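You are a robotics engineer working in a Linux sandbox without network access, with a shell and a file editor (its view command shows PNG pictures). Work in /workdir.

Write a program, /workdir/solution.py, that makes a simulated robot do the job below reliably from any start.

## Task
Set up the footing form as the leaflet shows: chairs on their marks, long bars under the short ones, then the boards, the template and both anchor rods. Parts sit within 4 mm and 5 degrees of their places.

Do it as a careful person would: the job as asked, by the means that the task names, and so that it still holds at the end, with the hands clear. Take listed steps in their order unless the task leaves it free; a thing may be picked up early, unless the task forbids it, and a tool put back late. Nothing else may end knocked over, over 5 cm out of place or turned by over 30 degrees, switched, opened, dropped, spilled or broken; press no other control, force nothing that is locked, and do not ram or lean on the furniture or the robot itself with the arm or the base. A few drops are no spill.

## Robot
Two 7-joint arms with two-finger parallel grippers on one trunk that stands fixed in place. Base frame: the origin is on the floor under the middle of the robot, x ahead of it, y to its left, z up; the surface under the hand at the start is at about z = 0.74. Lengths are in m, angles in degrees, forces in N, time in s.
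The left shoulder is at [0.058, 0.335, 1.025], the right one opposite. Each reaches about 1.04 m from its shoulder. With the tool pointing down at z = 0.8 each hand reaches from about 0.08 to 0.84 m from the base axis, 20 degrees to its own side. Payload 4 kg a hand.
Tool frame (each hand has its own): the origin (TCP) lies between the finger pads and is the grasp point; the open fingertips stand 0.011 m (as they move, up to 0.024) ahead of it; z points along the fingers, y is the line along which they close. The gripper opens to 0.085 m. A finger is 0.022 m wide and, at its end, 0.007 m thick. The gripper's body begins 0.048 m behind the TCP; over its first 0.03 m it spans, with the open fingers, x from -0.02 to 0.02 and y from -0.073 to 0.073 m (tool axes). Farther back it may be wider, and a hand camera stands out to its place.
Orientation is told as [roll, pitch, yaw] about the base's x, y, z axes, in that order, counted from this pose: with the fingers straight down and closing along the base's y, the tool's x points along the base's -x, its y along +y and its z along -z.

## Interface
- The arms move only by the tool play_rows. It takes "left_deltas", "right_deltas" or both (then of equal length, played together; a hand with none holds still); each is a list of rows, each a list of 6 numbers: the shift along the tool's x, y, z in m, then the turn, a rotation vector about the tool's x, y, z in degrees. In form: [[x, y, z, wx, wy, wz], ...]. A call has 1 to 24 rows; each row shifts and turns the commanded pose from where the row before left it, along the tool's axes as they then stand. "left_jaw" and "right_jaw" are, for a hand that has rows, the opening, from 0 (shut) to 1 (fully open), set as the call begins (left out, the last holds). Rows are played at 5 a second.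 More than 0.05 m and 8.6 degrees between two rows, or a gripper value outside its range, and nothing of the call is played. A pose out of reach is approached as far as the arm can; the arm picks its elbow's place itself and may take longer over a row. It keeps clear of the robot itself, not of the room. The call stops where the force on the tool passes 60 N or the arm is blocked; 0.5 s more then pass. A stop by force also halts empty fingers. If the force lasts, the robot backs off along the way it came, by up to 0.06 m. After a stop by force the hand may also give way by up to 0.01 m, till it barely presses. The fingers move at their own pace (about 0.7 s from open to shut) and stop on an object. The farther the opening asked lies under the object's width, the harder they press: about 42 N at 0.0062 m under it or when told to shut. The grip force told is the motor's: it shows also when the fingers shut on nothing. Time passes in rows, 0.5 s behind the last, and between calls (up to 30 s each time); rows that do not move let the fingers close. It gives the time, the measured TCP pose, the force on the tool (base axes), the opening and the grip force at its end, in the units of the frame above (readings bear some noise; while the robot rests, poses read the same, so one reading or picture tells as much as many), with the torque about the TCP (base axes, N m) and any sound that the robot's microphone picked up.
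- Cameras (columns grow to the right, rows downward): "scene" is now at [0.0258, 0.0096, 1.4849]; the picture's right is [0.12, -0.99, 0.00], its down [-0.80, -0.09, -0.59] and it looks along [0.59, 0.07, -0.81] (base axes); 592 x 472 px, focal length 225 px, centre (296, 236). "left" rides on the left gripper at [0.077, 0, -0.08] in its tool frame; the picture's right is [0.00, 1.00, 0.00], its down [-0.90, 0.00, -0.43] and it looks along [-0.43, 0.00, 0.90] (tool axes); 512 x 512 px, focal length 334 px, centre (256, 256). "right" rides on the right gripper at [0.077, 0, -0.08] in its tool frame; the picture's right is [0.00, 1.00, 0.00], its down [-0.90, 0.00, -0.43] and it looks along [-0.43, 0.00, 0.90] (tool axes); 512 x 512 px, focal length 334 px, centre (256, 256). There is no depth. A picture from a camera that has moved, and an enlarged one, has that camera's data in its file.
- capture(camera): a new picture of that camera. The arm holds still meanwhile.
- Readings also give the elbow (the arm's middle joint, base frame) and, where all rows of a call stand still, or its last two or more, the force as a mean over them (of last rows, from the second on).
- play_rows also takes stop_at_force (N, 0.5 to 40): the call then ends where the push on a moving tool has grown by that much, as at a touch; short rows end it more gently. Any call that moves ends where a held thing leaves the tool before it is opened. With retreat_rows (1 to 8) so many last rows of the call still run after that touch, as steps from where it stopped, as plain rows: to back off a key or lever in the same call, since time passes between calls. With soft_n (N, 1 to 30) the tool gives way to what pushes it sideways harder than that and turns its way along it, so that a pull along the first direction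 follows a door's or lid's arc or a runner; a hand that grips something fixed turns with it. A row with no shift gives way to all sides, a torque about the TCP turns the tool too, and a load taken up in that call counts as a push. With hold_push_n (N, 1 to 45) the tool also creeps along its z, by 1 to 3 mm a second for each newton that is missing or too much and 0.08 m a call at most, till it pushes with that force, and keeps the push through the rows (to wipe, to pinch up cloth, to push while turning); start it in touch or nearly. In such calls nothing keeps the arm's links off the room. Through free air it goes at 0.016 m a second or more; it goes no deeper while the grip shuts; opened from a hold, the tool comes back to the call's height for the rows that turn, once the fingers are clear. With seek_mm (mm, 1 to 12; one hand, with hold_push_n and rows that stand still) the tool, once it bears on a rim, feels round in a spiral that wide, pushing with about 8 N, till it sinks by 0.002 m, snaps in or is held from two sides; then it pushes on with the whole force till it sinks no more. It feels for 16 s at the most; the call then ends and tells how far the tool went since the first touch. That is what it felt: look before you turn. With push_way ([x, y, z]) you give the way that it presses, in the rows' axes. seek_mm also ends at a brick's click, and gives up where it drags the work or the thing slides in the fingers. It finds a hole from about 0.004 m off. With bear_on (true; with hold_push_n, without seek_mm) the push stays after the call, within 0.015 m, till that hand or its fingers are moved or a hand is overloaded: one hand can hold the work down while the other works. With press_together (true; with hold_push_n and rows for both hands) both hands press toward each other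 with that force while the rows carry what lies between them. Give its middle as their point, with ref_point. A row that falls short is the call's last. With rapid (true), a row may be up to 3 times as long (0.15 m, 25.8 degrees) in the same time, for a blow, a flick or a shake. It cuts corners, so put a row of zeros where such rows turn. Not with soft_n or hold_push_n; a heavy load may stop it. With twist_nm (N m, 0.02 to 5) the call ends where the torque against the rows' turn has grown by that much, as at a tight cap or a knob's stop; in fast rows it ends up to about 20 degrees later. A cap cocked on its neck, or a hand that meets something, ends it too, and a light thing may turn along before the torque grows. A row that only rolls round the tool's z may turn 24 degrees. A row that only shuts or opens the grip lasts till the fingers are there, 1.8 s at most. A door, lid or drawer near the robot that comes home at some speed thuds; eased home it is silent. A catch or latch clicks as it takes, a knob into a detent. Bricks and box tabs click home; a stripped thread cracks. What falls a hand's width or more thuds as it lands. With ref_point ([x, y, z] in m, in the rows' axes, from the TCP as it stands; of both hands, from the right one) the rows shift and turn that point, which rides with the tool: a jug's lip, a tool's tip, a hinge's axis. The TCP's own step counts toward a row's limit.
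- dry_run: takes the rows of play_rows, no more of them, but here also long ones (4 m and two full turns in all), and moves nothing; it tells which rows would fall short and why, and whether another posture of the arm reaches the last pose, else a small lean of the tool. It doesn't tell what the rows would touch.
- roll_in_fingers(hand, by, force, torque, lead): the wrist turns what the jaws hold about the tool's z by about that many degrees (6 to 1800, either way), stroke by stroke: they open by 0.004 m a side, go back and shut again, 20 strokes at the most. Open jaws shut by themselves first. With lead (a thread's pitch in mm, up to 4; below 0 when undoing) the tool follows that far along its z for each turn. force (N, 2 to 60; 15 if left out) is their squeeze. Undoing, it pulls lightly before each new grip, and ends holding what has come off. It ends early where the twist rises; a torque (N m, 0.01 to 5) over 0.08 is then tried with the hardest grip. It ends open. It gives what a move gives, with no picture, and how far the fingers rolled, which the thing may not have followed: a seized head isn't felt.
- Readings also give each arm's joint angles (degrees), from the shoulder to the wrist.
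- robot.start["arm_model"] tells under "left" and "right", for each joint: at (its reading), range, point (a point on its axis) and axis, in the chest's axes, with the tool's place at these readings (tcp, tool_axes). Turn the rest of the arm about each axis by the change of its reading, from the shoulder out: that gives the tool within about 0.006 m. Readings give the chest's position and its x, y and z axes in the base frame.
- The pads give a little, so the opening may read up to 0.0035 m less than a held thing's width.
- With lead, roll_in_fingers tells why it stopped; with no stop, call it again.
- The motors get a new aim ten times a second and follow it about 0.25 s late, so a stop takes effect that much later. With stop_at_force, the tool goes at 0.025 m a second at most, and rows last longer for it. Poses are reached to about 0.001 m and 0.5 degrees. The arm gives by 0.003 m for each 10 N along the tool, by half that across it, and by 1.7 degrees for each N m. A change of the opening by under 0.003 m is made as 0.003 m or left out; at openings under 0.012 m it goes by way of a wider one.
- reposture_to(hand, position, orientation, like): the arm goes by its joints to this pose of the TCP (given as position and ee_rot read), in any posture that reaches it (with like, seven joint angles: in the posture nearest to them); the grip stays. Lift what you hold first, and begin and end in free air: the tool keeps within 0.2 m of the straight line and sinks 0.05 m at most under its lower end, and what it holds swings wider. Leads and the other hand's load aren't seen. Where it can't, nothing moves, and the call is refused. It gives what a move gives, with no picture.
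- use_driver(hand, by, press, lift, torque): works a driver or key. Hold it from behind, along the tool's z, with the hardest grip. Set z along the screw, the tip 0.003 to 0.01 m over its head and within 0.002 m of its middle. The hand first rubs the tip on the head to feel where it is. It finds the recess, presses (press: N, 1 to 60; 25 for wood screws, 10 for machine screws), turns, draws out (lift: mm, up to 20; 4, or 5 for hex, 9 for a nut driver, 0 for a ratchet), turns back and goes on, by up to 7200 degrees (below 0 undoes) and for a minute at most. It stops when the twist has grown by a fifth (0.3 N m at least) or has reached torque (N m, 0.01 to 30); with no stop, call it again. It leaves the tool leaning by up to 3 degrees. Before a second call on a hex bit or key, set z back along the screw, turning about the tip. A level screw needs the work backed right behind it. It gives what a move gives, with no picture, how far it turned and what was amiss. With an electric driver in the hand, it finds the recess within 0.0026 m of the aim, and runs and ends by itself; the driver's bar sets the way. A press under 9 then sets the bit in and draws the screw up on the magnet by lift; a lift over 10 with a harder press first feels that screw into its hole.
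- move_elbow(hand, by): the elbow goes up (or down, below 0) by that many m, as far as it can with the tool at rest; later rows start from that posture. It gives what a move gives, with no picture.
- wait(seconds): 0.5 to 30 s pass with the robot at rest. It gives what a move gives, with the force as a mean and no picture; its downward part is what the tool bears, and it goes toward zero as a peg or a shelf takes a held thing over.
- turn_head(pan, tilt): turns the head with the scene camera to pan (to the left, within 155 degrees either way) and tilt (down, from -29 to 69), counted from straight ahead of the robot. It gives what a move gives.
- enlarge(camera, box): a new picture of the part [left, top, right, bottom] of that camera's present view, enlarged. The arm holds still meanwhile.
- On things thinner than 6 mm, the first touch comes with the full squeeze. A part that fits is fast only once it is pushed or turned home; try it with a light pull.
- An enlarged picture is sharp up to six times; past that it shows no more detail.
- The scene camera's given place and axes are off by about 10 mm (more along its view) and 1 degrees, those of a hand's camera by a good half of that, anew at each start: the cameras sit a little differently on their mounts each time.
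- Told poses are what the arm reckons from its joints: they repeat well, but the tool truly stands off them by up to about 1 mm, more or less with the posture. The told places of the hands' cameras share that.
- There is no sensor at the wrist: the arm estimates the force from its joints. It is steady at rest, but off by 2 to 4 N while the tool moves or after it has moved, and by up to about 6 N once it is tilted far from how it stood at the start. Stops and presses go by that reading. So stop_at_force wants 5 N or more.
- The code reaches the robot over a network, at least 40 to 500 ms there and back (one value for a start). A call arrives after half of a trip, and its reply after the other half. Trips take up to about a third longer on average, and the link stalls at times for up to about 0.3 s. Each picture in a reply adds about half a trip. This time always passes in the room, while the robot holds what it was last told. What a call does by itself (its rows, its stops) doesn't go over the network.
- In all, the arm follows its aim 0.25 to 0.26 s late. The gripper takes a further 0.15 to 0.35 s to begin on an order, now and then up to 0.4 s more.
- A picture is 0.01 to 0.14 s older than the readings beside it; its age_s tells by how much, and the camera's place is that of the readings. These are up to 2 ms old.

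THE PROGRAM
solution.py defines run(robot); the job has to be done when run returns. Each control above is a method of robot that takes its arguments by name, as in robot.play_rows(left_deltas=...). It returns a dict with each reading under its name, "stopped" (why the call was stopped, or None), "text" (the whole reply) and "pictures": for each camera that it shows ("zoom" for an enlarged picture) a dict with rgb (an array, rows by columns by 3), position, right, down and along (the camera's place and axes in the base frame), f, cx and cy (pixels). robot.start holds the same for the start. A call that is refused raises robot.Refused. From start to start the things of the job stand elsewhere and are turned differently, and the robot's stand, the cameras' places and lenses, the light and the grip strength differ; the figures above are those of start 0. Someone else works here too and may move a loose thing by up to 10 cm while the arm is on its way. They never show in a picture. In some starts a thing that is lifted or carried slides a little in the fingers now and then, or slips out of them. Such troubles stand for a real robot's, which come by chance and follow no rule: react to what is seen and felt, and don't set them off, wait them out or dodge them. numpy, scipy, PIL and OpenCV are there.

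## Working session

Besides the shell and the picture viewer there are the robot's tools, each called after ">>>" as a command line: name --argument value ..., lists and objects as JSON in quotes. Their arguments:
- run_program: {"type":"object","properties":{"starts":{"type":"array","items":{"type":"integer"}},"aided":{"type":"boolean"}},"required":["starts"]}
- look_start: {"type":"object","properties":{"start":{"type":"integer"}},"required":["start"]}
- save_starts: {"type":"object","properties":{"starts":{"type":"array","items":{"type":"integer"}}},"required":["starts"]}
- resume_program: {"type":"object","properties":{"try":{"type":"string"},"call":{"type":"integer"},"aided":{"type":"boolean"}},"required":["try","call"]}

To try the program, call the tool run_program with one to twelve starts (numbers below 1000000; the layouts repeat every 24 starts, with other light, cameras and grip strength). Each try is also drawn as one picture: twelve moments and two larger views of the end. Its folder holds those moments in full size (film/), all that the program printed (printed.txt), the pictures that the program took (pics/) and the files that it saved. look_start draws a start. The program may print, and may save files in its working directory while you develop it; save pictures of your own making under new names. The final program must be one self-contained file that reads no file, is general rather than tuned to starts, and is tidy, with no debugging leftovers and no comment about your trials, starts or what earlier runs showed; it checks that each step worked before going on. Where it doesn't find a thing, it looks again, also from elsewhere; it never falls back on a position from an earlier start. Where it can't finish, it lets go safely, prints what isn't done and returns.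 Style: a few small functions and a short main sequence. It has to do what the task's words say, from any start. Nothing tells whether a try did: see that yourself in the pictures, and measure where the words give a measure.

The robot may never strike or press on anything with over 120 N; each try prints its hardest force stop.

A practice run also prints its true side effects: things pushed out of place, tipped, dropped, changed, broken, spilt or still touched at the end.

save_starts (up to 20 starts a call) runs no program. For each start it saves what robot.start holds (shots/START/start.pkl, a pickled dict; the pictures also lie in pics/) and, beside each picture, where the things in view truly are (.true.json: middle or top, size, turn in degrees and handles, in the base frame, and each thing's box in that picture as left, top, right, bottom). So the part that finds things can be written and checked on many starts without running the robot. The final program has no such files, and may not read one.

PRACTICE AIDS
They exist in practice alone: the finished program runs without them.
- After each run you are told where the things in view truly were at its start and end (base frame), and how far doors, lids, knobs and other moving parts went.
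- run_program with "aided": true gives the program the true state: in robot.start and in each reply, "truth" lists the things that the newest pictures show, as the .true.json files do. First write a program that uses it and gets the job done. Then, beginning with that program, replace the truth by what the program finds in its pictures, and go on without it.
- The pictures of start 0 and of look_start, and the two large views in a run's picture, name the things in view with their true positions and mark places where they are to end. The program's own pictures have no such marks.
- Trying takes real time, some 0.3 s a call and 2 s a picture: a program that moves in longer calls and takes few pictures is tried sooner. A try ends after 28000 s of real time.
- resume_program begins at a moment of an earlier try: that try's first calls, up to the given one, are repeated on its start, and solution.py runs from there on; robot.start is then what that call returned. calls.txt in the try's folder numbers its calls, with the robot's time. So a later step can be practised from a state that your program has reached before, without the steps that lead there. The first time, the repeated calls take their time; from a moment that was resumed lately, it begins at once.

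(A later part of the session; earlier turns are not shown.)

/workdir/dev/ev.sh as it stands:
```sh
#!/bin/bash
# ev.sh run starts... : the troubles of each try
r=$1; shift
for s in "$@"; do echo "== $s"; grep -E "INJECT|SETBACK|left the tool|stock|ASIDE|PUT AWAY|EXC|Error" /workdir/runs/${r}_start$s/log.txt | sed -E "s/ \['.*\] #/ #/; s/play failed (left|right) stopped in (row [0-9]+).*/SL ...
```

```bash
cd /workdir; cat src/c_arm.py; cat dev/inject.py; cat dev/tail.py | head -150
```

```text
# ---------------------------------------------------------------- arms

UPPER_ARM, FOREARM, WRIST, REACH, FULL_OPEN = 0.4208, 0.3143, 0.3095, 0.732, 0.085
CAMERA = frame((0.077, 0, -0.08), (0, -25.5 * DEG, 0)) @ flat(0, 0, 0, np.pi / 2)


class Setback(Exception):
    """A step that did not work and may be tried again."""


class Arm:
    """One arm. Its poses are the told ones, corrected by what its camera has seen."""

    def __init__(self, cell, name):
        self.cell, self.robot, self.name = cell, cell.robot, name
        self.side = 1 if name == "left" else -1
        self.shoulder = np.add(self.robot.start["chest position"], (0.058, 0.335 * self.side, 0))
        self.home = tool_pose((0.45, 0.6 * self.side, 1.04), 0.5 * self.side)
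        self.offset, self.camera, self.tint = np.eye(4), CAMERA, 0.0
        self.aim, self.asked = self.told(), FULL_OPEN
        self.load = None  # the part in the fingers, in the tool's frame
        self.grasp = None  # the same, as it was taken or where it last slid to
        self.plan = None  # how it was taken

    def read(self, what):
        return np.array(self.cell.reply[f"{self.name}_{what}"], float)

    def told(self):
        turn = Rotation.from_euler("xyz", self.read("ee_rot"), degrees=True).as_rotvec()
        return frame(self.read("position"), turn) @ np.diag([-1., 1, -1, 1])

    @property
    def pose(self):
        return self.offset @ self.told()

    @property
    def opening(self):
        return min(round(float(self.read("opening")), 3), FULL_OPEN)

    @property
    def squeezing(self):
        return self.read("opening") > self.asked + 0.0015

    @property
    def holding(self):
        """Whether the fingers have stopped at the width of the part."""
        width = self.plan.grip.width
        return (self.asked + width) / 2 < self.read("opening") < width + 0.003

    @property
    def carried(self):
        return self.load.moved(self.pose @ self.load.pose)

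    @property
    def wound(self):
        """Whether the joints have drifted far from the plain posture with the elbow up."""
        joints = self.read("joint angles")
        return min(joints[[1, 5]]) < 0 or abs(joints[[2, 4]]).max() > 75

    def span(self, tools):
        """From the shoulder to the wrist."""
        return tools[..., :3, 3] - WRIST * tools[..., :3, 2] - self.shoulder

    def twist(self, tools):
        """About how far the last joint stands from the middle of its range."""
        span = self.span(tools)
        return wrap(heading_and_lean(tools)[0] - np.arctan2(span[..., 1], span[..., 0]))

    def strain(self, tools):
        """How awkward each pose is with the elbow up; infinite out of reach."""
        length, along = norm(self.span(tools), axis=-1), unit(self.span(tools))
        cosine = np.clip((FOREARM ** 2 + length ** 2 - UPPER_ARM ** 2) / (2 * FOREARM * length), -1, 1)[..., None]
        forearm = cosine * along - np.sqrt(1 - cosine ** 2) * unit((0, 0, 1) - along[..., 2:] * along)
        bend = np.arccos(np.clip((forearm * tools[..., :3, 2]).sum(-1), -1, 1)) / DEG
        stoop = np.arccos(np.clip((self.span(tools) - FOREARM * forearm)[..., 2] / UPPER_ARM, -1, 1)) / DEG
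        twist = abs(self.twist(tools)) / DEG
        strain = (np.maximum(abs(length - 0.52) - 0.14, 0) / 0.04) ** 2 + (twist / 100) ** 4 \
            + (np.maximum(abs(bend - 55) - 35, 0) / 15) ** 2 + (np.maximum(22 - stoop, 0) / 10) ** 2
        return np.where((length > 0.28) & (length < REACH) & (bend < 112) & (twist < 140), strain, np.inf)

    def drawn_in(self, tool):
        """The pose, moved toward the shoulder on its level if it is out of reach."""
        span = self.span(tool)
        excess = norm(span[:2]) - np.sqrt(max(REACH ** 2 - span[2] ** 2, 0.01))
        return frame(np.r_[-max(excess, 0) * unit(span[:2]), 0]) @ tool

    def between(self, a, b, step=0.045, turn=7.5 * DEG):
        """Poses on the straight way from a to b that keep the last joint inside its range."""
        (heading, lean), (goal_heading, goal_lean) = heading_and_lean(a), heading_and_lean(b)
        swing = wrap(goal_heading - heading)
        swing += 2 * np.pi * round((self.twist(b) - self.twist(a) - swing) / (2 * np.pi))
        count = max(norm(b[:3, 3] - a[:3, 3]) / step, (abs(swing) + norm(goal_lean - lean)) / turn, 1)
        return [tool_pose(a[:3, 3] + t * (b[:3, 3] - a[:3, 3]), heading + t * swing, lean + t * (goal_lean - lean))
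                for t in np.linspace(0, 1, int(np.ceil(count - 0.02)) + 1)[1:]]

    def rows(self, goals, **sizes):
        """The told poses on the way through the goals, and the rows that lead there."""
        poses = [self.aim]
        for goal in goals:
            poses += self.between(poses[-1], inv(self.offset) @ goal, **sizes)
        steps = [inv(a) @ b for a, b in zip(poses, poses[1:])]
        return poses[1:], [np.r_[step[:3, 3], turn_of(step) / DEG].tolist() for step in steps]

    def play(self, rows, aim, **options):
        """Tells whether the rows led to the aim. Rows add up on the commanded pose, so that is kept track of."""
        reply = self.cell.reply = self.robot.play_rows(**{f"{self.name}_deltas": rows}, **options)
        distance, angle = gap(aim, self.told())
        if reply["stopped"] or "out of reach" in reply["text"]:
            self.aim = self.told()
        else:
            self.aim = aim if options else part_way(aim, self.told(), 0.3 if distance < 0.003 else 1)
        return not reply["stopped"] and distance < 0.008 and angle < 4 * DEG

    def move(self, *goals, step=0.045, **options):
        """Goes through the goals; tells whether it got there."""
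        poses, rows = self.rows(goals, step=step)
        return all(self.play(rows[i:i + 24], poses[i:i + 24][-1], **options) for i in range(0, len(rows), 24))

    def set_jaws(self, opening):
        self.asked = float(np.clip(opening, 0, FULL_OPEN))
        self.play([[0.0] * 6] * 2, self.aim, **{f"{self.name}_jaw": self.asked / FULL_OPEN})

    def can_follow(self, goals):
        rows = self.rows(goals, step=0.5, turn=45 * DEG)[1]
        return "fall short" not in self.robot.dry_run(**{f"{self.name}_deltas": rows[:24]})["text"]

    def reposture(self, tool):
        """Goes by the joints to the pose, with the elbow up and the wrist unwound."""
        told = inv(self.offset) @ tool
        angles = Rotation.from_matrix(told[:3, :3] @ np.diag([-1, 1, -1])).as_euler("xyz", degrees=True)
        bearing = np.arctan2(*self.span(told)[1::-1])
        like = [-self.side * bearing / DEG, 25, 0, 85, 0, 60, -self.side * self.twist(told) / DEG]
        self.cell.reply = self.robot.reposture_to(hand=self.name, position=told[:3, 3].tolist(),
                                                  orientation=angles.tolist(), like=[float(a) for a in like])
        self.aim = self.told()

    def solids(self):
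        """The gripper and the links, as they stand."""
        things = [Thing("hand", self.pose, gripper_shape(self.opening))]
        joints = [self.shoulder, self.read("elbow"), self.shoulder + self.span(self.pose)]
        for a, b in zip(joints, joints[1:]):
            link = Shape()
            link.cylinder(-0.05, norm(b - a) + 0.05, 0.06)
            axis = np.cross((1, 0, 0), b - a)
            things.append(Thing("link", frame(a, unit(axis) * np.arctan2(norm(axis), (b - a)[0])), link))
        return things

    def viewpoint(self, target, distance, twist, lean, aside):
        """The tool pose from which the camera looks at the target from that far."""
        bearing = np.arctan2(*(target - self.shoulder)[1::-1])
        tool = tool_pose((0, 0, 0), bearing + twist, lean * np.array([np.cos(bearing + aside), np.sin(bearing + aside)]))
        return frame(target - apply(tool @ CAMERA, (0, 0, distance))) @ tool


@lru_cache(None)
def hand_points(*openings):
    """Points on the gripper at these openings, and the room that each wants on top of the least."""
    points = np.unique(np.vstack([gripper_shape(opening).skin for opening in openings]), axis=0)
    return points, np.interp(-points[:, 2], (0.015, 0.05, 0.1, 0.3), (0, 0.003, 0.006, 0.02))


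def clearance(points, margins, things, limit):
    """The least room between the points, less their margins, and the things, up to the limit."""
    margins = np.broadcast_to(margins, len(points))
    extents = np.reshape([thing.extent for thing in things], (-1, 2, 3))
    low = points[:, 2] - margins - limit < extents[:, 1, 2].max(initial=0)
    columns, margins = points[low].T.copy(), margins[low]
    box = (columns - margins).min(1, initial=np.inf) - limit, (columns + margins).max(1, initial=-np.inf) + limit
    for i in np.nonzero(((extents[:, 0] < box[1]) & (extents[:, 1] > box[0])).all(1))[0]:
        reach = limit + margins
        near = ((columns + reach > extents[i, 0, :, None]) & (columns - reach < extents[i, 1, :, None])).all(0)
        if near.any() and limit >= 0:
            limit = min(limit, (things[i].distance(columns.T[near], reach[near].max()) - margins[near]).min() + 1e-9)
    return limit

# ---- dev: practise recovery by opening the fingers during a carry
import random
RATE,MOST=0.25,4; DROP=[None,0]; CH=random.Random()
def arm_drop(c,part,plan):
    DROP[0]=CH.randint(3,24) if DROP[1]<MOST and CH.random()<RATE*{'chair':.7,'rod':.8}.get(part.kind,1) else None
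hook(G,'pick_up',None,arm_drop)
_play=Arm.play
def play(arm,rows,aim,**k):
    if DROP[0] is None or not arm.load or k: return _play(arm,rows,aim,**k)
    if DROP[0]>=len(rows):
        DROP[0]-=len(rows); return _play(arm,rows,aim,**k)
    n,key,jaw=DROP[0],f'{arm.name}_deltas',f'{arm.name}_jaw'; DROP[0]=None; DROP[1]+=1
    if n: arm.robot.play_rows(**{key:rows[:n]})
    arm.robot.play_rows(**{key:(rows[n:n+3]+[[0.]*6]*3)[:3],jaw:min((arm.plan.grip.width+0.012)/FULL_OPEN,1)})
    arm.cell.reply=arm.robot.play_rows(**{key:[[0.]*6]*2,jaw:arm.asked/FULL_OPEN}); arm.aim=arm.told()
    log('INJECT',arm.load.kind,arm.carried.middle.round(3),'open',arm.read('opening'))
    return False
Arm.play=play
hook(G,'track',None,lambda c,arm:DROP.__setitem__(0,None))
hook(G,'look_closely',None,lambda *a:DROP.__setitem__(0,None))
hook(G,'empty_hand',None,lambda c,arm:DROP.__setitem__(0,None))
MOST_SETBACKS=16

# ---- dev instrumentation
import pickle, time, traceback
LOG=open('log.txt','w'); TRUTH={}; CELL=[]; NPIC=[0]; PICS=True; NCALL=[0]
import resource,builtins
def print(*a,**k):
    if k or not str(a[0]).startswith('Looking'): builtins.print(*a,**k)
    else: log(*a)
def log(*a):
    print(f"[{CELL[0].reply.get('time',0):.0f}s c{NCALL[0]}]" if CELL else '',*a,file=LOG,flush=True)
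def save(tag,views,things,others=()):
    if not PICS: return
    ims=[cv2.resize(im,(int(im.shape[1]*640/im.shape[0]),640),interpolation=cv2.INTER_AREA) for im in (overlay(v,things,2,others) for v in views)]
    NPIC[0]+=1; cv2.imwrite(f'o{NPIC[0]:03d}_{tag}.jpg',np.hstack(ims))
def hook(owner,name,after=None,before=None):
    f=owner[name] if isinstance(owner,dict) else getattr(owner,name)
    def g(*a,**k):
        if before: before(*a,**k)
        try: r=f(*a,**k)
        except Setback as e:
            if not getattr(e,'told',0):
                log('SETBACK in',name,e,[terr(x) for x in FITS[:1]+FITS[-1:]],f'#{NPIC[0]+1}'); e.told=1
                if LAST and FITS: save('setback',LAST,FITS[-1:])
            raise
        if after: after(r,*a,**k)
        return r
    if isinstance(owner,dict): owner[name]=g
    else: setattr(owner,name,g)
G=globals(); LAST=[]; FITS=[]
def terr(t): return err(t,TRUTH['now']) if TRUTH.get('now') else f'{t.kind} {np.round(t.middle,4)} s{t.share:.2f}/{t.count}'
hook(G,'refine',lambda r,thing,views,*a,**k:(LAST.__setitem__(slice(None),views),FITS.append(r)))
REM=[]; pk=lambda L:[(t.kind,t.pose) for t in L]
def packed(views):
    d=[pack(v) for v in views]
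    for x in d: x['rgb']=cv2.imencode('.png',x['rgb'])[1]
    return d
def after_rem(r,part,views,others,anchors,pivot,*a):
    REM.append(r)
    if len(REM)==1 and PICS: pickle.dump((packed(views),pk([part]),pk(others),pk(anchors),pivot,TRUTH.get('now')),open(f'm{NPIC[0]+1:03d}.pkl','wb'))
hook(G,'remeasure',after_rem)
def clear(*a): FITS.clear(); REM.clear()
hook(G,'choose_plan',lambda r,c,part,goals,arms:len(arms)==1 and log(' plan',part.kind,part.at.round(3),show_plan(r)))
RE=[]; TG=[0]; hook(G,'recheck',None,lambda t,f,n:RE.insert(0 if t is TG[0] else len(RE),f))
hook(G,'look_closely',lambda r,c,arm,part,n=1:RE and (save('look',LAST,c.loose(),c.things()),log('  look',terr(RE[0]),' '.join(f'{f.share*100:.0f}/{f.count}' for f in RE[1:]),f'#{NPIC[0]}')),lambda c,arm,t,*a:(clear(),RE.clear(),TG.__setitem__(0,t)))
def after_track(r,c,arm):
    r=REM[0]; d=arm.load.pose@inv(HELD[0]); save('track',LAST,[r,c.base,*c.placed()],c.things())
    log('  track',terr(r),'fits',len(FITS),'inhand',np.round((d@frame((0,0,.015)))[:3,3]*1000-(0,0,15),1),np.round(turn_of(d)/DEG,1),'open',arm.read('opening'),f'#{NPIC[0]}')
hook(G,'track',after_track,clear)
hook(G,'inspect',lambda r,c,arm,part,exp:(save('inspect',LAST,[part,c.base,*c.placed()],c.things()),log('  inspect',terr(REM[0]),'off',np.round((inv(exp)@part.pose)[:3,3]*1000,1),np.round(turn_of(inv(exp)@part.pose)/DEG,1),'others',' '.join(f'{f.share*100:.0f}' for f in REM[1:]),f'#{NPIC[0]}')),clear)
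def dump(c):
    idx=lambda t:next((i for i,p in enumerate(c.parts) if p is t),None)
    pickle.dump(dict(start=START,head=c.head,tint=c.tint,wide=packed([c.wide])[0],fix=pk(c.fixtures),parts=pk(c.parts),slots=[idx(s.part) for s in c.slots],bench=c.bench,setbacks=c.setbacks,
        arms=[(a.offset,a.camera,a.tint,a.aim) for a in c.arms],reply={k:v for k,v in c.reply.items() if k!='pictures'}),open(f's{NCALL[0]}.pkl','wb'))
hook(Cell,'check_base',lambda r,c,v:FITS and FITS[-1].share<.8 and log('   base',terr(FITS[-1])))
hook(G,'fill',lambda r,c,slot:slot.part or log('not filled',slot.kind),lambda c,slot:(dump(c),log('FILL',slot.kind,slot.pose[:3,3].round(3))))
hook(G,'set_aside',None,lambda c,part,*a:log('ASIDE',part.kind))
hook(G,'let_go',None,lambda c,arm,o:log('  let go at',np.round((arm.pose@arm.load.pose)[:3,3],4),'F',arm.read('force')))
hook(G,'lower',lambda r,c,arm,goal,f:r or log('  NOT DOWN',np.round((arm.pose-tool_for(arm,goal))[:3,3]*1000,1),arm.read('force')))
hook(G,'sink',lambda r,arm,goal,h,f=8:log(f'   sink to {h*1000:.0f}: at {height_over(arm,goal)*1000:.1f} off',np.round((arm.carried.middle-arm.load.moved(goal).middle)[:2]*1000,1),f'ang {misfit(arm.carried,goal)[1]/DEG:.1f}',arm.read('force'),'stop'*bool(arm.cell.reply['stopped'])))
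HELD=[0]
hook(G,'put_away',None,lambda c,arm:log('PUT AWAY',arm.load.kind))
for n in ('insert','lay_down','approach','build','look_round','empty_hand'): hook(G,n)
hook(G,'pick_up',lambda r,c,part,plan:HELD.__setitem__(0,plan.arm.load.pose))
def after_play(r,arm,rows,aim,**k):
    rep=arm.cell.reply
    if not r and not (k.get('stop_at_force') and 'as much as was asked' in str(rep['stopped']) and arm.load): log('   play failed',arm.name,str(rep['stopped'])[:90],np.round(gap(aim,arm.told()),4),arm.read('joint angles'),arm.read('force'))
    snd=[l[:150] for l in rep['text'].split('\n') if 'sound' in l or 'thud' in l or 'heard' in l]
    if snd: log('   SOUND',snd)
hook(Arm,'play',after_play)
hook(Arm,'can_follow',lambda r,arm,goals:r or log('   dry run refuses',arm.name))
hook(Cell,'__init__',lambda r,c,robot:CELL.append(c))
def before_stock(c,views):
    TRUTH['state']=(pk(c.fixtures),pk(c.parts),c.setbacks)
OLD=[]
def after_stock(r,c,views):
    T=list(TRUTH.get('all',{}).values())
    pickle.dump((packed(views),T,START,c.base.pose,*TRUTH['state']),open(f'data{c.setbacks}.pkl','wb'))
    log('stock',len(c.parts),len(c.fixtures),'placed',len(c.placed()),[k for k in PARTS if c.missing(k)],*[f'| NEW {err(t,T)} at {t.middle.round(3)} up {t.pose[2,:3].round(2)}' for t in c.parts if c.setbacks and not any(t is o for o in OLD)])
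hook(Cell,'take_stock',after_stock,lambda c,v:(OLD.__setitem__(slice(None),c.parts),before_stock(c,v)))
hook(Cell,'calibrate',lambda r,c:log('calibrated',[(a.offset[:3,3]*1000).round(1).tolist() for a in c.arms]))
hook(Cell,'overview',None,lambda c:TRUTH.pop('all',0))
_run=run
def resume(robot,path):
    global START
    d=pickle.load(open(path,'rb')); START=d['start']; real=robot
    class R:
        start=START
        def __getattr__(s,n): return getattr(real,n)
    mk=lambda L:[Thing(k,p) for k,p in L]
    init=Cell.__init__
    def new(c,robot):
        init(c,robot); c.reply=d['reply']; c.head,c.tint,c.bench,c.setbacks=d['head'],d['tint'],d['bench'],d['setbacks']
        w=d['wide']; w['rgb']=cv2.imdecode(w['rgb'],1); c.wide=View(w,w['pose']); c.fixtures,c.parts=mk(d['fix']),mk(d['parts']); c.base=c.fixtures[0]
        c.slots=form_slots(c.base.pose)
        for s,i in zip(c.slots,d['slots']): s.part=None if i is None else c.parts[i]
        for a,x in zip(c.arms,d['arms']): a.offset,a.camera,a.tint,a.aim=x
    Cell.__init__=new
    saved=G['look_round']
    def once(c): G['look_round']=saved
    G['look_round']=once
    NCALL[0]=int(path.split('/s')[-1][:-4])
    return R()
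def run(robot):
    global START
    START={k:v for k,v in robot.start.items() if k!='pictures'}
    def seen(r,**k):
        NCALL[0]+=1
        if 'pictures' in r and r['pictures'] and r.get('truth'):
            TRUTH['now']=TRUTH.get('last',[])+r['truth']; TRUTH['last']=r['truth']
            for t in r['truth']: TRUTH.setdefault('all',{})[(t['name'],round(t['centre'][0],2),round(t['centre'][1],2))]=t
    for n in ('capture','enlarge','play_rows','dry_run','reposture_to','turn_head'): hook(robot,n,seen)
    if RESUME: robot=resume(robot,RESUME)
    t0=time.time()
    try: _run(robot)
    except Exception as e:
        log(traceback.format_exc()); print('EXC',repr(e))
    c=CELL[0]
    if TRUTH.get('now') and c.base:
        T=robot.capture(camera='scene').get('truth'); b=[x for x in T if x['name']=='casting board'][0]; E=[]
        for s in form_slots(flat(*b['centre'][:2],TABLE+PLATE,yaw_of(c.base.pose))):
            m=Thing(s.kind,s.pose).middle; d=min([x['centre']-m for x in T if NAMES.get(x['name'])==s.kind] or [m],key=norm)
            if norm(d)<0.06: E.append((round(norm(d)*1000,1),s.kind))
        E=[(float(a),b) for a,b in sorted(E)[::-1]]; log('FINAL',len(E),E[:3]); print(len(E),E[:1])
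    m=f'filled {sum(bool(s.part) for s in c.slots)} setbacks {c.setbacks} real {time.time()-t0:.0f}s cpu {time.process_time():.0f}s mem {resource.getrusage(0).ru_maxrss//1000}'; print(m); log(m)
RESUME=None
```

```bash
cd /workdir; W=220 N=30 dev/ev.sh 025 166 158 162 165
```

```text
== 166
[c78] stock 15 4 placed 0 []
[c188] INJECT chair [0.574 0.095 0.881] open 0.023
[c249] stock 15 4 placed 3 [] | NEW chair [ 0.3 -0.8 -0. ] dy-0.1 s0.69/424 at [0.628 0.029 0.782] up [0. 0. 1.]
[c358] INJECT short bar [ 0.438 -0.169 0.861] open 0.0045
[c419] stock 15 4 placed 6 [] | NEW short bar [0.3 0. 0.3] dy0.5 s0.96/368 at [ 0.439 -0.17 0.746] up [0. 0. 1.]
[c478] ASIDE rod
[c523] INJECT short board [0.72 0.18 0.933] open 0.0102
[c584] stock 12 4 placed 8 ['long board', 'short board'] | NEW short board [ 0.3 -0. -0.8] dy-0.4 s0.95/1143 at [0.72 0.298 0.767] up [-0. 1. -0.02]
[c584] ASIDE short board
[c645] ! no short board is to be seen #55
[c703] stock 13 4 placed 9 ['long board'] | NEW short board [ 0.4 0.5 -0.6] dy-0.5 s0.96/1215 at [0.604 0.316 0.748] up [-0. 1. 0.]
[c703] ASIDE short board
[c720] INJECT short board [0.7 0.339 0.913] open 0.0115
[c781] stock 13 4 placed 9 ['long board'] | NEW short board [ 0.2 -0.1 -1. ] dy-0.6 s0.94/1280 at [0.681 0.352 0.763] up [ 0. -0.96 0.27]
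[c781] ASIDE short board
[c807] ! the short board is not where it should be #61
[c878] stock 14 4 placed 9 ['long board'] | NEW short board [-0.3 -0.5 -1.9] dy0.0 s0.96/1320 at [0.788 0.312 0.758] up [ 0. 0.96 -0.28] | NEW long board [-0.3 -0. -0.7] dy0.0 s0.95/1422 at [0.651 0.422 0.76 ] up [0. 0.9
[c878] ASIDE long board
[c878] ASIDE short board
[c878] ! there is no way to move the short board #62
[c925] stock 14 4 placed 9 ['long board']
[c925] ASIDE long board
[c925] ASIDE short board
[c925] ! there is no way to move the short board #63
[c977] stock 14 4 placed 9 ['long board']
[c977] ASIDE long board
[c977] ASIDE short board
[c977] ! there is no way to move the short board #64
[c1029] stock 14 4 placed 9 ['long board']
[c1029] ASIDE long board
== 158
[c79] stock 15 4 placed 0 []
[c194] INJECT chair [ 0.621 -0.073 0.882] open 0.0231
[c259] stock 14 4 placed 3 ['chair']
[c259] ! not all parts are to be seen #19
[c319] stock 15 4 placed 3 [] | NEW chair [-0.9 -0.2 -1. ] dy2.2 s0.68/808 at [ 0.596 -0.138 0.768] up [-0.04 -0.99 -0.11]
[c319] ASIDE chair
[c323] ! the chair is not where it should be #20
[c373] stock 15 4 placed 3 []
[c373] ASIDE chair
[c377] ! the chair is not where it should be #21
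[c425] stock 15 4 placed 3 []
[c425] ASIDE chair
[c589] INJECT short bar [ 0.579 -0.282 0.871] open 0.0044
[c651] stock 15 4 placed 7 [] | NEW short bar [-1. 0. 2.] dy0.5 s0.77/368 at [ 0.573 -0.267 0.759] up [0. 0. 1.]
[c668] INJECT short bar [ 0.572 -0.268 0.799] open 0.0053
[c730] stock 14 4 placed 7 ['short bar']
[c730] ! no short bar is to be seen #49
[c787] stock 15 4 placed 7 [] | NEW short bar [-0.3 0.1 2. ] dy0.1 s0.62/368 at [ 0.573 -0.271 0.759] up [ 0. -0. 1.]
[c820] ASIDE rod
[c861] INJECT short board [0.784 0.059 0.936] open 0.0116
[c927] stock 15 4 placed 8 [] | NEW short board [ 0.9 -0.2 0.1] dy15.1 s0.94/1025 at [0.727 0.123 0.787] up [-0.27 -0.96 0.02]
[c927] ASIDE short board
[c1138] ! the long board does not go down #92
[c1138] PUT AWAY long board
[c1207] stock 15 4 placed 11 []
== 162
[c74] stock 15 4 placed 0 []
[c156] INJECT chair [ 0.562 -0.313 0.882] open 0.0232
[c214] stock 15 3 placed 2 [] | NEW chair [-0.2 -0.6 -5.4] dy5.2 s0.87/750 at [ 0.589 -0.443 0.757] up [-0.96 0.06 -0.25]
[c214] ASIDE chair
[c218] ! the chair is not where it should be #13
[c263] stock 15 3 placed 2 []
[c263] ASIDE chair
[c267] ! the chair is not where it should be #14
[c314] stock 15 3 placed 2 []
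[c314] ASIDE chair
[c332] INJECT chair [ 0.586 -0.515 0.872] open 0.0228
[c404] stock 15 3 placed 2 [] | NEW chair [-0.4 0.7 -2.1] dy-1.0 s0.85/724 at [ 0.656 -0.506 0.768] up [ 0.03 -0.93 0.37] | NEW rod [0.1 0.3 0.1] dy-0.6 s0.79/517 at [ 0.641 -0.535 0.753] up [ 0.13 -0. 0.99]
[c404] ASIDE chair
[c507] INJECT long bar [ 0.688 -0.049 0.869] open 0.004
[c579] stock 14 4 placed 2 ['long bar'] | NEW chair [ 0.2 0.7 -3.4] dy0.3 s0.80/649 at [0.694 0.065 0.766] up [-0. -1. -0.07]
[c579] ASIDE chair
[c592] ! the fingers met something on the way to the chair #34
[c648] stock 14 3 placed 2 ['long bar']
[c648] ASIDE chair
[c663] ! the fingers met something on the way to the chair #37
[c710] stock 14 4 placed 2 ['long bar']
[c710] ASIDE chair
[c725] ! the fingers met something on the way to the chair #40
[c796] stock 14 3 placed 2 ['long bar']
[c796] ASIDE chair
[c811] ! the fingers met something on the way to the chair #43
[c870] stock 14 3 placed 2 ['long bar']
[c870] ASIDE chair
[c894] ASIDE chair
[c920] ASIDE chair
== 165
[c77] stock 15 4 placed 0 []
[c97] INJECT chair [ 0.694 -0.002 0.882] open 0.0232
[c150] stock 15 4 placed 0 [] | NEW chair [ 0.5 -1.2 -0.8] dy0.2 s0.90/612 at [ 0.802 -0.095 0.761] up [ 0. 0.94 -0.33]
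[c150] ASIDE chair
[c174] ASIDE chair
[c345] INJECT long bar [ 0.709 -0.122 0.869] open 0.0044
[c418] stock 15 4 placed 4 [] | NEW long bar [ 0.8 -0.4 -0.7] dy0.5 s0.98/457 at [ 0.733 -0.169 0.754] up [-0.09 -0.01 1. ]
[c418] ASIDE long bar
[c497] INJECT long bar [0.577 0.017 0.86 ] open 0.004
[c568] stock 14 4 placed 4 ['chair'] | NEW long bar [-0.3 -0.7 -0.7] dy0.3 s0.92/464 at [ 0.599 -0.007 0.776] up [ 0.18 -0. 0.98]
[c568] ASIDE long bar
[c590] ! no chair is to be seen #46
[c650] stock 15 4 placed 4 [] | NEW chair [ 0.2 -0.2 -0. ] dy-0.2 s0.71/363 at [ 0.584 -0.074 0.782] up [-0. -0. 1.]
[c650] ASIDE long bar
[c824] ASIDE rod
[c847] ASIDE rod
[c892] INJECT short board [0.632 0.185 0.851] open 0.0112
[c979] stock 14 4 placed 7 ['short board'] | NEW short bar [ 53.6 72.1 -42.7] dy89.8 s0.94/159 at [0.68 0.046 0.758] up [0. 0. 1.]
[c979] ASIDE short bar
[c979] ASIDE short bar
[c1000] ASIDE short bar
[c1000] ASIDE long bar
[c1024] ASIDE short bar
[c1024] ASIDE chair
[c1029] ! the short bar is not where it should be #87
[c1135] stock 11 4 placed 3 ['short board', 'chair', 'short bar']
[c1135] ! no chair is to be seen #88
[c1215] stock 11 4 placed 3 ['short board', 'chair', 'short bar']
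[c1215] ! no chair is to be seen #89
[c1324] stock 11 4 placed 3 ['short board', 'chair', 'short bar']
```

```bash
cd /workdir; cat dev/t22.py; cat dev/t28.py; cat dev/t7.py; ls runs/025_start165 | head -150 | tr '\n' ' '
```

```text
exec(open('dev/load.py').read())
# crops round a point from all survey views
p=sys.argv[1]; P=np.array([float(x) for x in sys.argv[2:5]]); R=float(sys.argv[5]) if len(sys.argv)>5 else 0.09
c,vs,T=load(p); ims=[]
if len(sys.argv)>6: c.take_stock(vs)
for v in vs:
    px=v.project(P)
    if not v.shows(px,20): continue
    h=int(R*v.focal/norm(v.eye-P)); im=overlay(v,c.parts if len(sys.argv)>6 else [],2,c.things())
    im=cv2.getRectSubPix(im,(4*h,4*h),tuple(map(float,px*2))); ims.append(cv2.resize(im,(320,320),interpolation=cv2.INTER_AREA))
ims=ims[:8]
while len(ims)%4: ims.append(np.zeros_like(ims[0]))
cv2.imwrite('/tmp/crop.jpg' if 'OUT' not in __import__('os').environ else __import__('os').environ['OUT'],np.vstack([np.hstack(ims[i:i+4]) for i in range(0,len(ims),4)]))
print([t for t in T if norm(np.array(t['centre'])-P)<0.03])
exec(open('dev/load.py').read())
# form crops: scene tile + best hand views, for several pkls
rows=[]
for p in [a for a in sys.argv[1:] if a!='fit']:
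    c,vs,T=load(p); P=c.base.at+(0,0,0.04)
    if 'fit' in sys.argv: c.take_stock(vs)
    ims=[]
    for v in sorted(vs,key=lambda v:norm((v.project(P)-v.centre)/v.centre))[:3]:
        im=overlay(v,c.parts if 'fit' in sys.argv else [],2,c.things()); ims.append(cv2.resize(im,(520,520),interpolation=cv2.INTER_AREA))
    rows.append(np.hstack(ims))
cv2.imwrite('/tmp/crop.jpg',np.vstack(rows))
exec(open('dev/load.py').read())
def move_part(c,part,goals,put):
    P=plans(c,c.arms,part,goals,c.things(but=part),5); stage=put.__qualname__.startswith('set_aside')
    if stage or P[0].cost>9 or VERB: print('   STAGE' if stage else '  ',part.kind,'placed'*(part in c.placed()),'fallen'*bool(part.fallen),part.at.round(2),show_plan(P[0]))
    c.forget(part); c.parts.append(part)
    if stage: part.pose=lying_flat(part.moved(P[0].place.part)).pose
    else: part.pose=nearest_likeness(part.moved(P[0].place.part),put.__closure__[1].cell_contents.goal())
    return None,part
def inspect(c,arm,part,goal): part.pose=goal
Cell.close_views=lambda c,t:[]
VERB=False
if __name__=='__main__':
  for n in sys.argv[1:]:
    t1=time.time()
    if n.isdigit(): c=stock(int(n))
    else:
        c,vs,T=load(n); old=list(c.parts); c.take_stock(vs)
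        for t in c.parts:
            if not any(t is o for o in old): print('   new',err(t,T),'up',t.pose[2,:3].round(2))
    print('layout',n,f'{time.time()-t1:.0f}s',[k for k in PARTS if c.missing(k)]); t1=time.time()
    try: build(c)
    except Setback as e: print('  SETBACK',e)
    print(f'  plan {time.time()-t1:.0f}s')
calls.txt data0.pkl data1.pkl data10.pkl data11.pkl data12.pkl data2.pkl data3.pkl data4.pkl data5.pkl data6.pkl data7.pkl data8.pkl data9.pkl film film.png log.txt m012.pkl m013.pkl m016.pkl m017.pkl m018.pkl m021.pkl m022.pkl m025.pkl m026.pkl m027.pkl m036.pkl m037.pkl m038.pkl m039.pkl m052.pkl m053.pkl m056.pkl m057.pkl m058.pkl m059.pkl m062.pkl m063.pkl m066.pkl m067.pkl m070.pkl m071.pkl m108.pkl m109.pkl m112.pkl m113.pkl m116.pkl m117.pkl m118.pkl m119.pkl m122.pkl m123.pkl m126.pkl m127.pkl m130.pkl m131.pkl m134.pkl m135.pkl m136.pkl m137.pkl m140.pkl m141.pkl m144.pkl m145.pkl m148.pkl m149.pkl m150.pkl m153.pkl m154.pkl m157.pkl m158.pkl m161.pkl m162.pkl m163.pkl o001_look.jpg o002_look.jpg o003_setback.jpg o004_look.jpg o005_look.jpg o006_look.jpg o007_look.jpg o008_look.jpg o009_look.jpg o010_look.jpg o011_look.jpg o012_track.jpg o013_inspect.jpg o014_look.jpg o015_look.jpg o016_track.jpg o017_track.jpg o018_inspect.jpg o019_look.jpg o020_look.jpg o021_track.jpg o022_inspect.jpg o023_look.jpg o024_look.jpg o025_track.jpg o026_track.jpg o027_inspect.jpg o028_look.jpg o029_look.jpg o030_setback.jpg o031_look.jpg o032_look.jpg o033_look.jpg o034_look.jpg o035_look.jpg o036_track.jpg o037_track.jpg o038_track.jpg o039_inspect.jpg o040_look.jpg o041_look.jpg o042_setback.jpg o043_look.jpg o044_look.jpg o045_look.jpg o046_setback.jpg o047_look.jpg o048_look.jpg o049_look.jpg o050_look.jpg o051_look.jpg o052_track.jpg o053_inspect.jpg o054_look.jpg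 o055_look.jpg o056_track.jpg o057_track.jpg o058_track.jpg o059_inspect.jpg o060_look.jpg o061_look.jpg o062_track.jpg o063_inspect.jpg o064_look.jpg o065_look.jpg o066_track.jpg o067_inspect.jpg o068_look.jpg o069_look.jpg o070_track.jpg o071_inspect.jpg o072_look.jpg o073_look.jpg o074_look.jpg o075_look.jpg 
```

```bash
cd /workdir; cat dev/common.py
```

```text
NAMES={'bar chair':'chair','long rebar':'long bar','short rebar':'short bar','short form board':'short board','long form board':'long board','anchor template':'template','anchor rod':'rod','footing leaflet':'leaflet'}
def err(t,T):
    c=t.middle; m=[x for x in T if NAMES.get(x['name'],x['name'])==t.kind]
    if not m: return f'{t.kind} {np.round(c,3)} y{yaw_of(t.pose)/DEG:.0f} s{t.share:.2f}'
    x=min(m,key=lambda x:norm(c-x['centre'])); per=90 if t.kind=='chair' else 180
    dy=(yaw_of(t.pose)/DEG-x['yaw']-(90 if t.kind=='rod' else 0)+per/2)%per-per/2
    return f"{t.kind} {np.round((c-x['centre'])*1000,1)} dy{dy:.1f} s{t.share:.2f}/{t.count}"
def overlay(v,things,s=2,others=()):
    im=cv2.resize(v.rgb[...,::-1].astype(np.uint8),None,fx=s,fy=s,interpolation=cv2.INTER_CUBIC)
    for t in things:
        sm=t.shape.samples(apply(inv(t.pose),v.eye))
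        if not len(sm): continue
        P=apply(t.pose,sm[:,:3]); P=P[v.sees(P,[*things,*others])]
        for p in v.project(P): cv2.circle(im,tuple((((p+.5)*s-.5)*16).astype(int)),6*min(s,5),(0,255,0),-1,cv2.LINE_AA,4)
    return im
def pack(v): return dict(rgb=v.rgb.astype(np.uint8),f=v.focal,cx=v.centre[0]+.5,cy=v.centre[1]+.5,pose=v.pose,tint=v.tint,blockers=[(b.kind,b.pose,b.shape.boxes,b.shape.cylinders) for b in v.blockers])
def show_plan(p):
    def st(s):
        h,l=heading_and_lean(s.tool); return f"c{s.cost:.1f} lean{norm(l)/DEG:.0f} tw{p.arm.twist(s.tool)/DEG:.0f} L{norm(p.arm.span(s.tool)):.3f} o{s.opening*1000:.0f}"
    return f"{p.arm.name[0]} {p.cost:.1f} g{np.round(p.grip.tool[[0,2],3]*1000)} [{st(p.pick)}] [{st(p.place)}]"
```

```bash
cd /workdir; OUT=/tmp/a.jpg python3 dev/t22.py runs/025_start165/data5.pkl 0.68 0.046 0.758 0.12 ; OUT=/tmp/b.jpg python3 dev/t22.py runs/025_start159/data1.pkl 0.685 -0.159 0.756 0.1; python3 -c "
import cv2,numpy as np
cv2.imwrite('/tmp/crop.jpg',np.vstack([cv2.imread('/tmp/a.jpg'),cv2.imread('/tmp/b.jpg')]))"; grep -n "stock" runs/025_start165/log.txt | cut -c1-120 | head -8
```

```text
[]
[{'name': 'bar chair', 'centre': [0.685, -0.16, 0.757], 'size': [0.04, 0.04, 0.06], 'yaw': 88.0, 'tilt': 97, 'foot_top_z': [0.734, 0.78]}]
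2:[124s c77] stock 15 4 placed 0 []
11:[250s c150] stock 15 4 placed 0 [] | NEW chair [ 0.5 -1.2 -0.8] dy0.2 s0.90/612 at [ 0.802 -0.095  0.761] up [ 0.    
76:[650s c418] stock 15 4 placed 4 [] | NEW long bar [ 0.8 -0.4 -0.7] dy0.5 s0.98/457 at [ 0.733 -0.169  0.754] up [-0.0
105:[886s c568] stock 14 4 placed 4 ['chair'] | NEW long bar [-0.3 -0.7 -0.7] dy0.3 s0.92/464 at [ 0.599 -0.007  0.776] 
118:[1016s c650] stock 15 4 placed 4 [] | NEW chair [ 0.2 -0.2 -0. ] dy-0.2 s0.71/363 at [ 0.584 -0.074  0.782] up [-0. 
201:[1514s c979] stock 14 4 placed 7 ['short board'] | NEW short bar [ 53.6  72.1 -42.7] dy89.8 s0.94/159 at [0.68  0.04
227:[1856s c1135] stock 11 4 placed 3 ['short board', 'chair', 'short bar']
231:[2065s c1215] stock 11 4 placed 3 ['short board', 'chair', 'short bar']
```

View /tmp/crop.jpg

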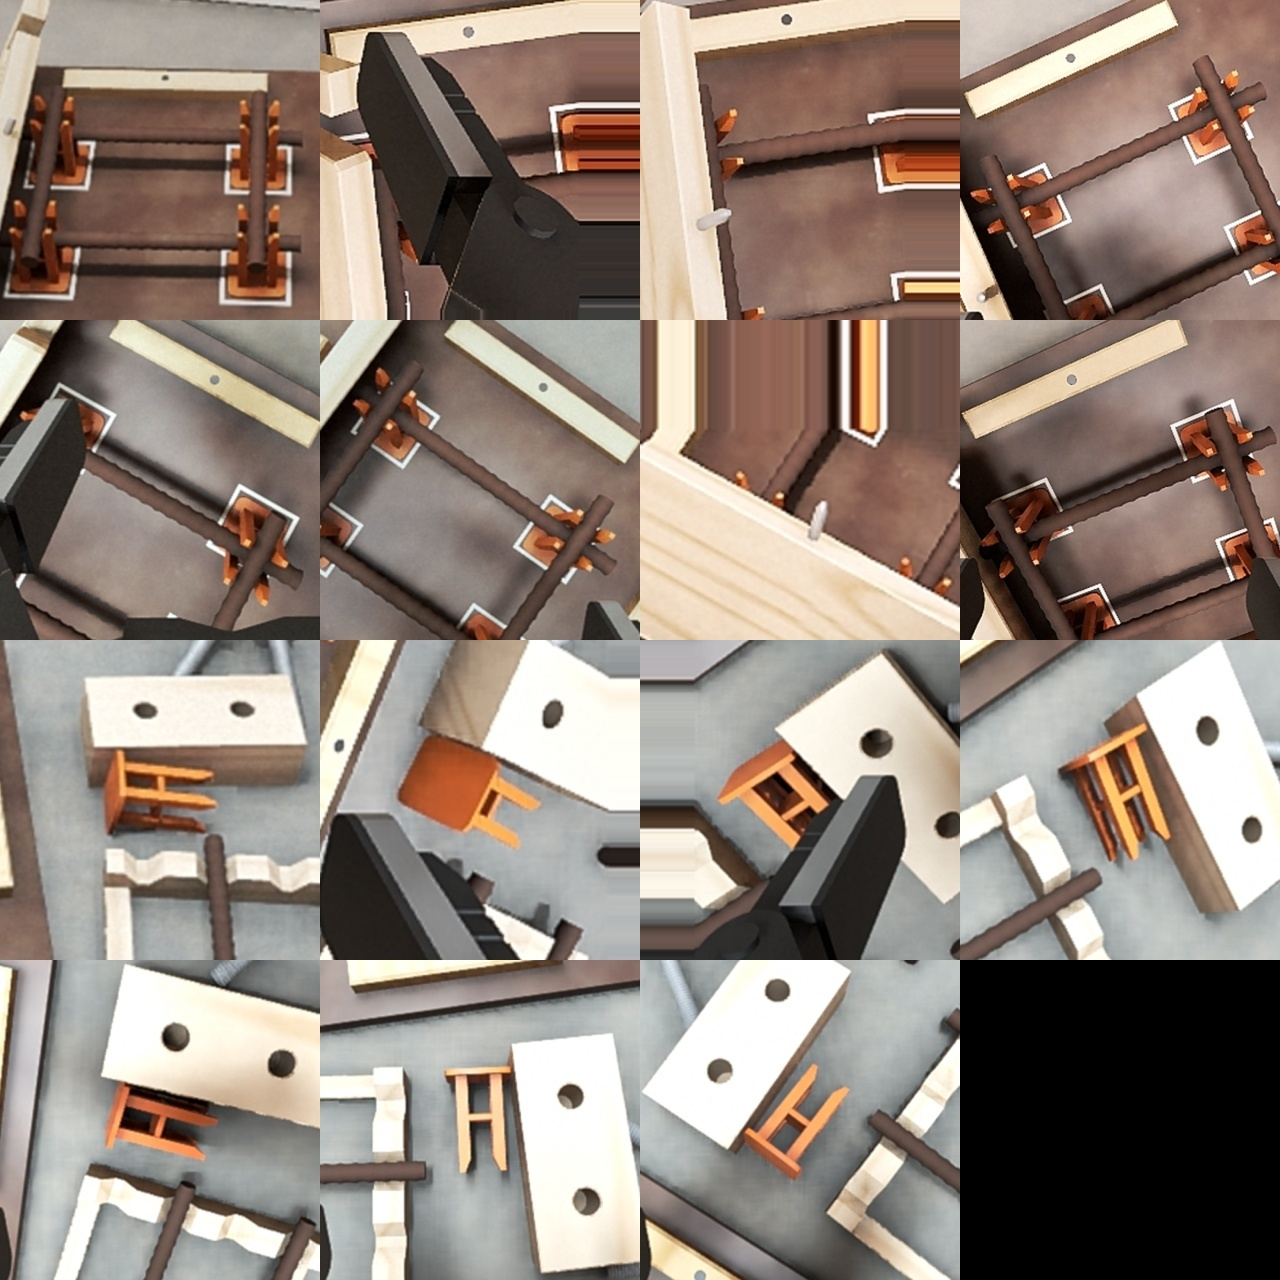

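```bash
cd /workdir; W=170 N=70 dev/ev.sh 025 165 | sed -n 30,50p;  W=170 N=70 dev/ev.sh 025 162 | sed -n 30,45p; W=170 N=70 dev/ev.sh 025 156 | head -42; python3 dev/t28.py runs/025_start165/data7.pkl runs/025_start162/data6.pkl fit
```

```text
[c1215] ! no chair is to be seen #89
[c1324] stock 11 4 placed 3 ['short board', 'chair', 'short bar']
[c1324] ASIDE long bar
[c1328] ! the long bar is not where it should be #90
[c1422] stock 11 4 placed 3 ['short board', 'chair', 'short bar']
[c1422] ASIDE long bar
[c1444] ! no chair is to be seen #94
[c1539] stock 12 4 placed 2 ['chair', 'short bar'] | NEW short board [ 0.4 -0.6 -1.4] dy0.7 s0.90/1328 at [0.634 0.151 0.799] up [-0.01 -0.57 0.82]
[c1539] ASIDE short board
[c1563] ! no chair is to be seen #98
[c1644] stock 14 4 placed 2 ['chair'] | NEW chair [ 0.1 -0.4 -0. ] dy0.4 s0.73/361 at [0.678 0.115 0.782] up [0. 0. 1.] | NEW short bar [ 0.3 0.2 -0.1] dy-0.3 s0.92/359 a
[c1644] ! the chair does not come to sit #99
[c1702] stock 15 4 placed 2 [] | NEW chair [-0.2 0.1 -0. ] dy0.3 s0.74/360 at [0.581 0.12 0.782] up [ 0. -0. 1.]
[c1702] ASIDE short bar
[c1726] ASIDE chair
[c894] ASIDE chair
[c920] ASIDE chair
[c978] ! the chair is not where it should be #56
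[c1048] stock 15 3 placed 2 [] | NEW chair [-0.9 0. -1.9] dy-4.3 s0.66/786 at [0.643 0.023 0.768] up [ 1. 0.06 -0.06] | NEW long bar [-0.4 -0.6 0.3] dy0.0 s0.99/464 at [ 
[c1048] ASIDE long bar
[c1070] ASIDE chair
[c1096] ! the chair does not come to sit #63
[c1141] stock 15 4 placed 2 []
[c1141] ASIDE chair
[c1272] INJECT long bar [ 0.591 -0.288 0.771] open 0.0044
[c1332] stock 15 4 placed 5 [] | NEW long bar [0.2 0.3 0. ] dy0.9 s0.96/464 at [ 0.591 -0.287 0.759] up [-0. 0. 1.]
[c1419] ASIDE rod
[c1442] ASIDE rod
== 156
[c79] stock 15 4 placed 0 []
[c186] ASIDE chair
[c186] ASIDE rod
[c368] ASIDE rod
[c385] SLIP right row 19
[c444] stock 15 4 placed 8 [] | NEW rod [0.4 0. 0.1] dy-2.1 s0.86/553 at [ 0.643 -0.398 0.753] up [0.13 0. 0.99]
[c465] INJECT short board [ 0.623 -0.026 0.841] open 0.0105
[c515] stock 13 4 placed 7 ['short board', 'chair']
[c515] ! no chair is to be seen #49
[c596] stock 14 4 placed 7 ['chair'] | NEW short board [ 0.1 -9.3 -14.7] dy0.5 s0.78/1214 at [ 0.617 -0.008 0.786] up [ 0. 0.53 -0.84]
[c596] ASIDE short board
[c610] ! the fingers did not close on the short board #52
[c719] stock 12 4 placed 3 ['chair', 'short bar'] | NEW short board [-0. -0.9 -2. ] dy-0.0 s0.91/1307 at [0.617 0.003 0.8 ] up [-0. -0.48 0.88] | NEW long bar [ 0.2 -0.2 
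[c719] ASIDE short board
[c731] ! the fingers met something on the way to the short board #55
[c802] stock 13 4 placed 3 ['chair', 'short bar'] | NEW chair [0.7 0. 0. ] dy1.2 s0.73/300 at [0.67 0.193 0.782] up [-0. 0. 1.]
[c802] ASIDE short board
[c813] ! the fingers met something on the way to the short board #58
[c885] stock 14 4 placed 4 ['short bar'] | NEW chair [ 0.1 0.1 -0. ] dy0.7 s0.64/383 at [0.672 0.043 0.782] up [0. 0. 1.]
[c885] ASIDE short board
[c898] ! the fingers met something on the way to the short board #61
[c972] stock 13 4 placed 4 ['chair', 'short bar']
[c972] ASIDE short board
[c994] ASIDE long bar
[c994] ASIDE short bar
[c1019] ASIDE long bar
[c1042] ASIDE long bar
[c1046] ! the long bar is not where it should be #71
[c1143] stock 13 4 placed 0 ['chair'] | NEW chair [ 1.3 0. -0. ] dy0.7 s0.75/384 at [0.68 0.038 0.782] up [ 0. -0. 1.] | NEW long bar [ 0.3 -0.6 -0.2] dy0.4 s0.91/464 at 
[c1143] ASIDE chair
[c1167] ! the chair does not come to sit #75
[c1237] stock 15 4 placed 0 [] | NEW chair [ 0.6 -0.6 0. ] dy-0.5 s0.83/293 at [0.552 0.023 0.782] up [-0. 0. 1.] | NEW chair [-0.6 -0.2 -0. ] dy1.1 s0.68/308 at [0.596 0
[c1237] ASIDE long bar
[c1237] ASIDE short bar
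[c1254] INJECT short bar [0.59 0.008 0.885] open 0.0039
[c1316] stock 15 4 placed 0 [] | NEW short bar [-0.5 -0.3 -1.1] dy0.6 s0.91/362 at [0.581 0.011 0.785] up [0.35 0.01 0.94]
[c1316] ASIDE long bar
[c1316] ASIDE short bar
[c1339] ASIDE long bar
[c1363] ASIDE chair
[c1382] INJECT chair [ 0.665 -0.26 0.881] open 0.023
```

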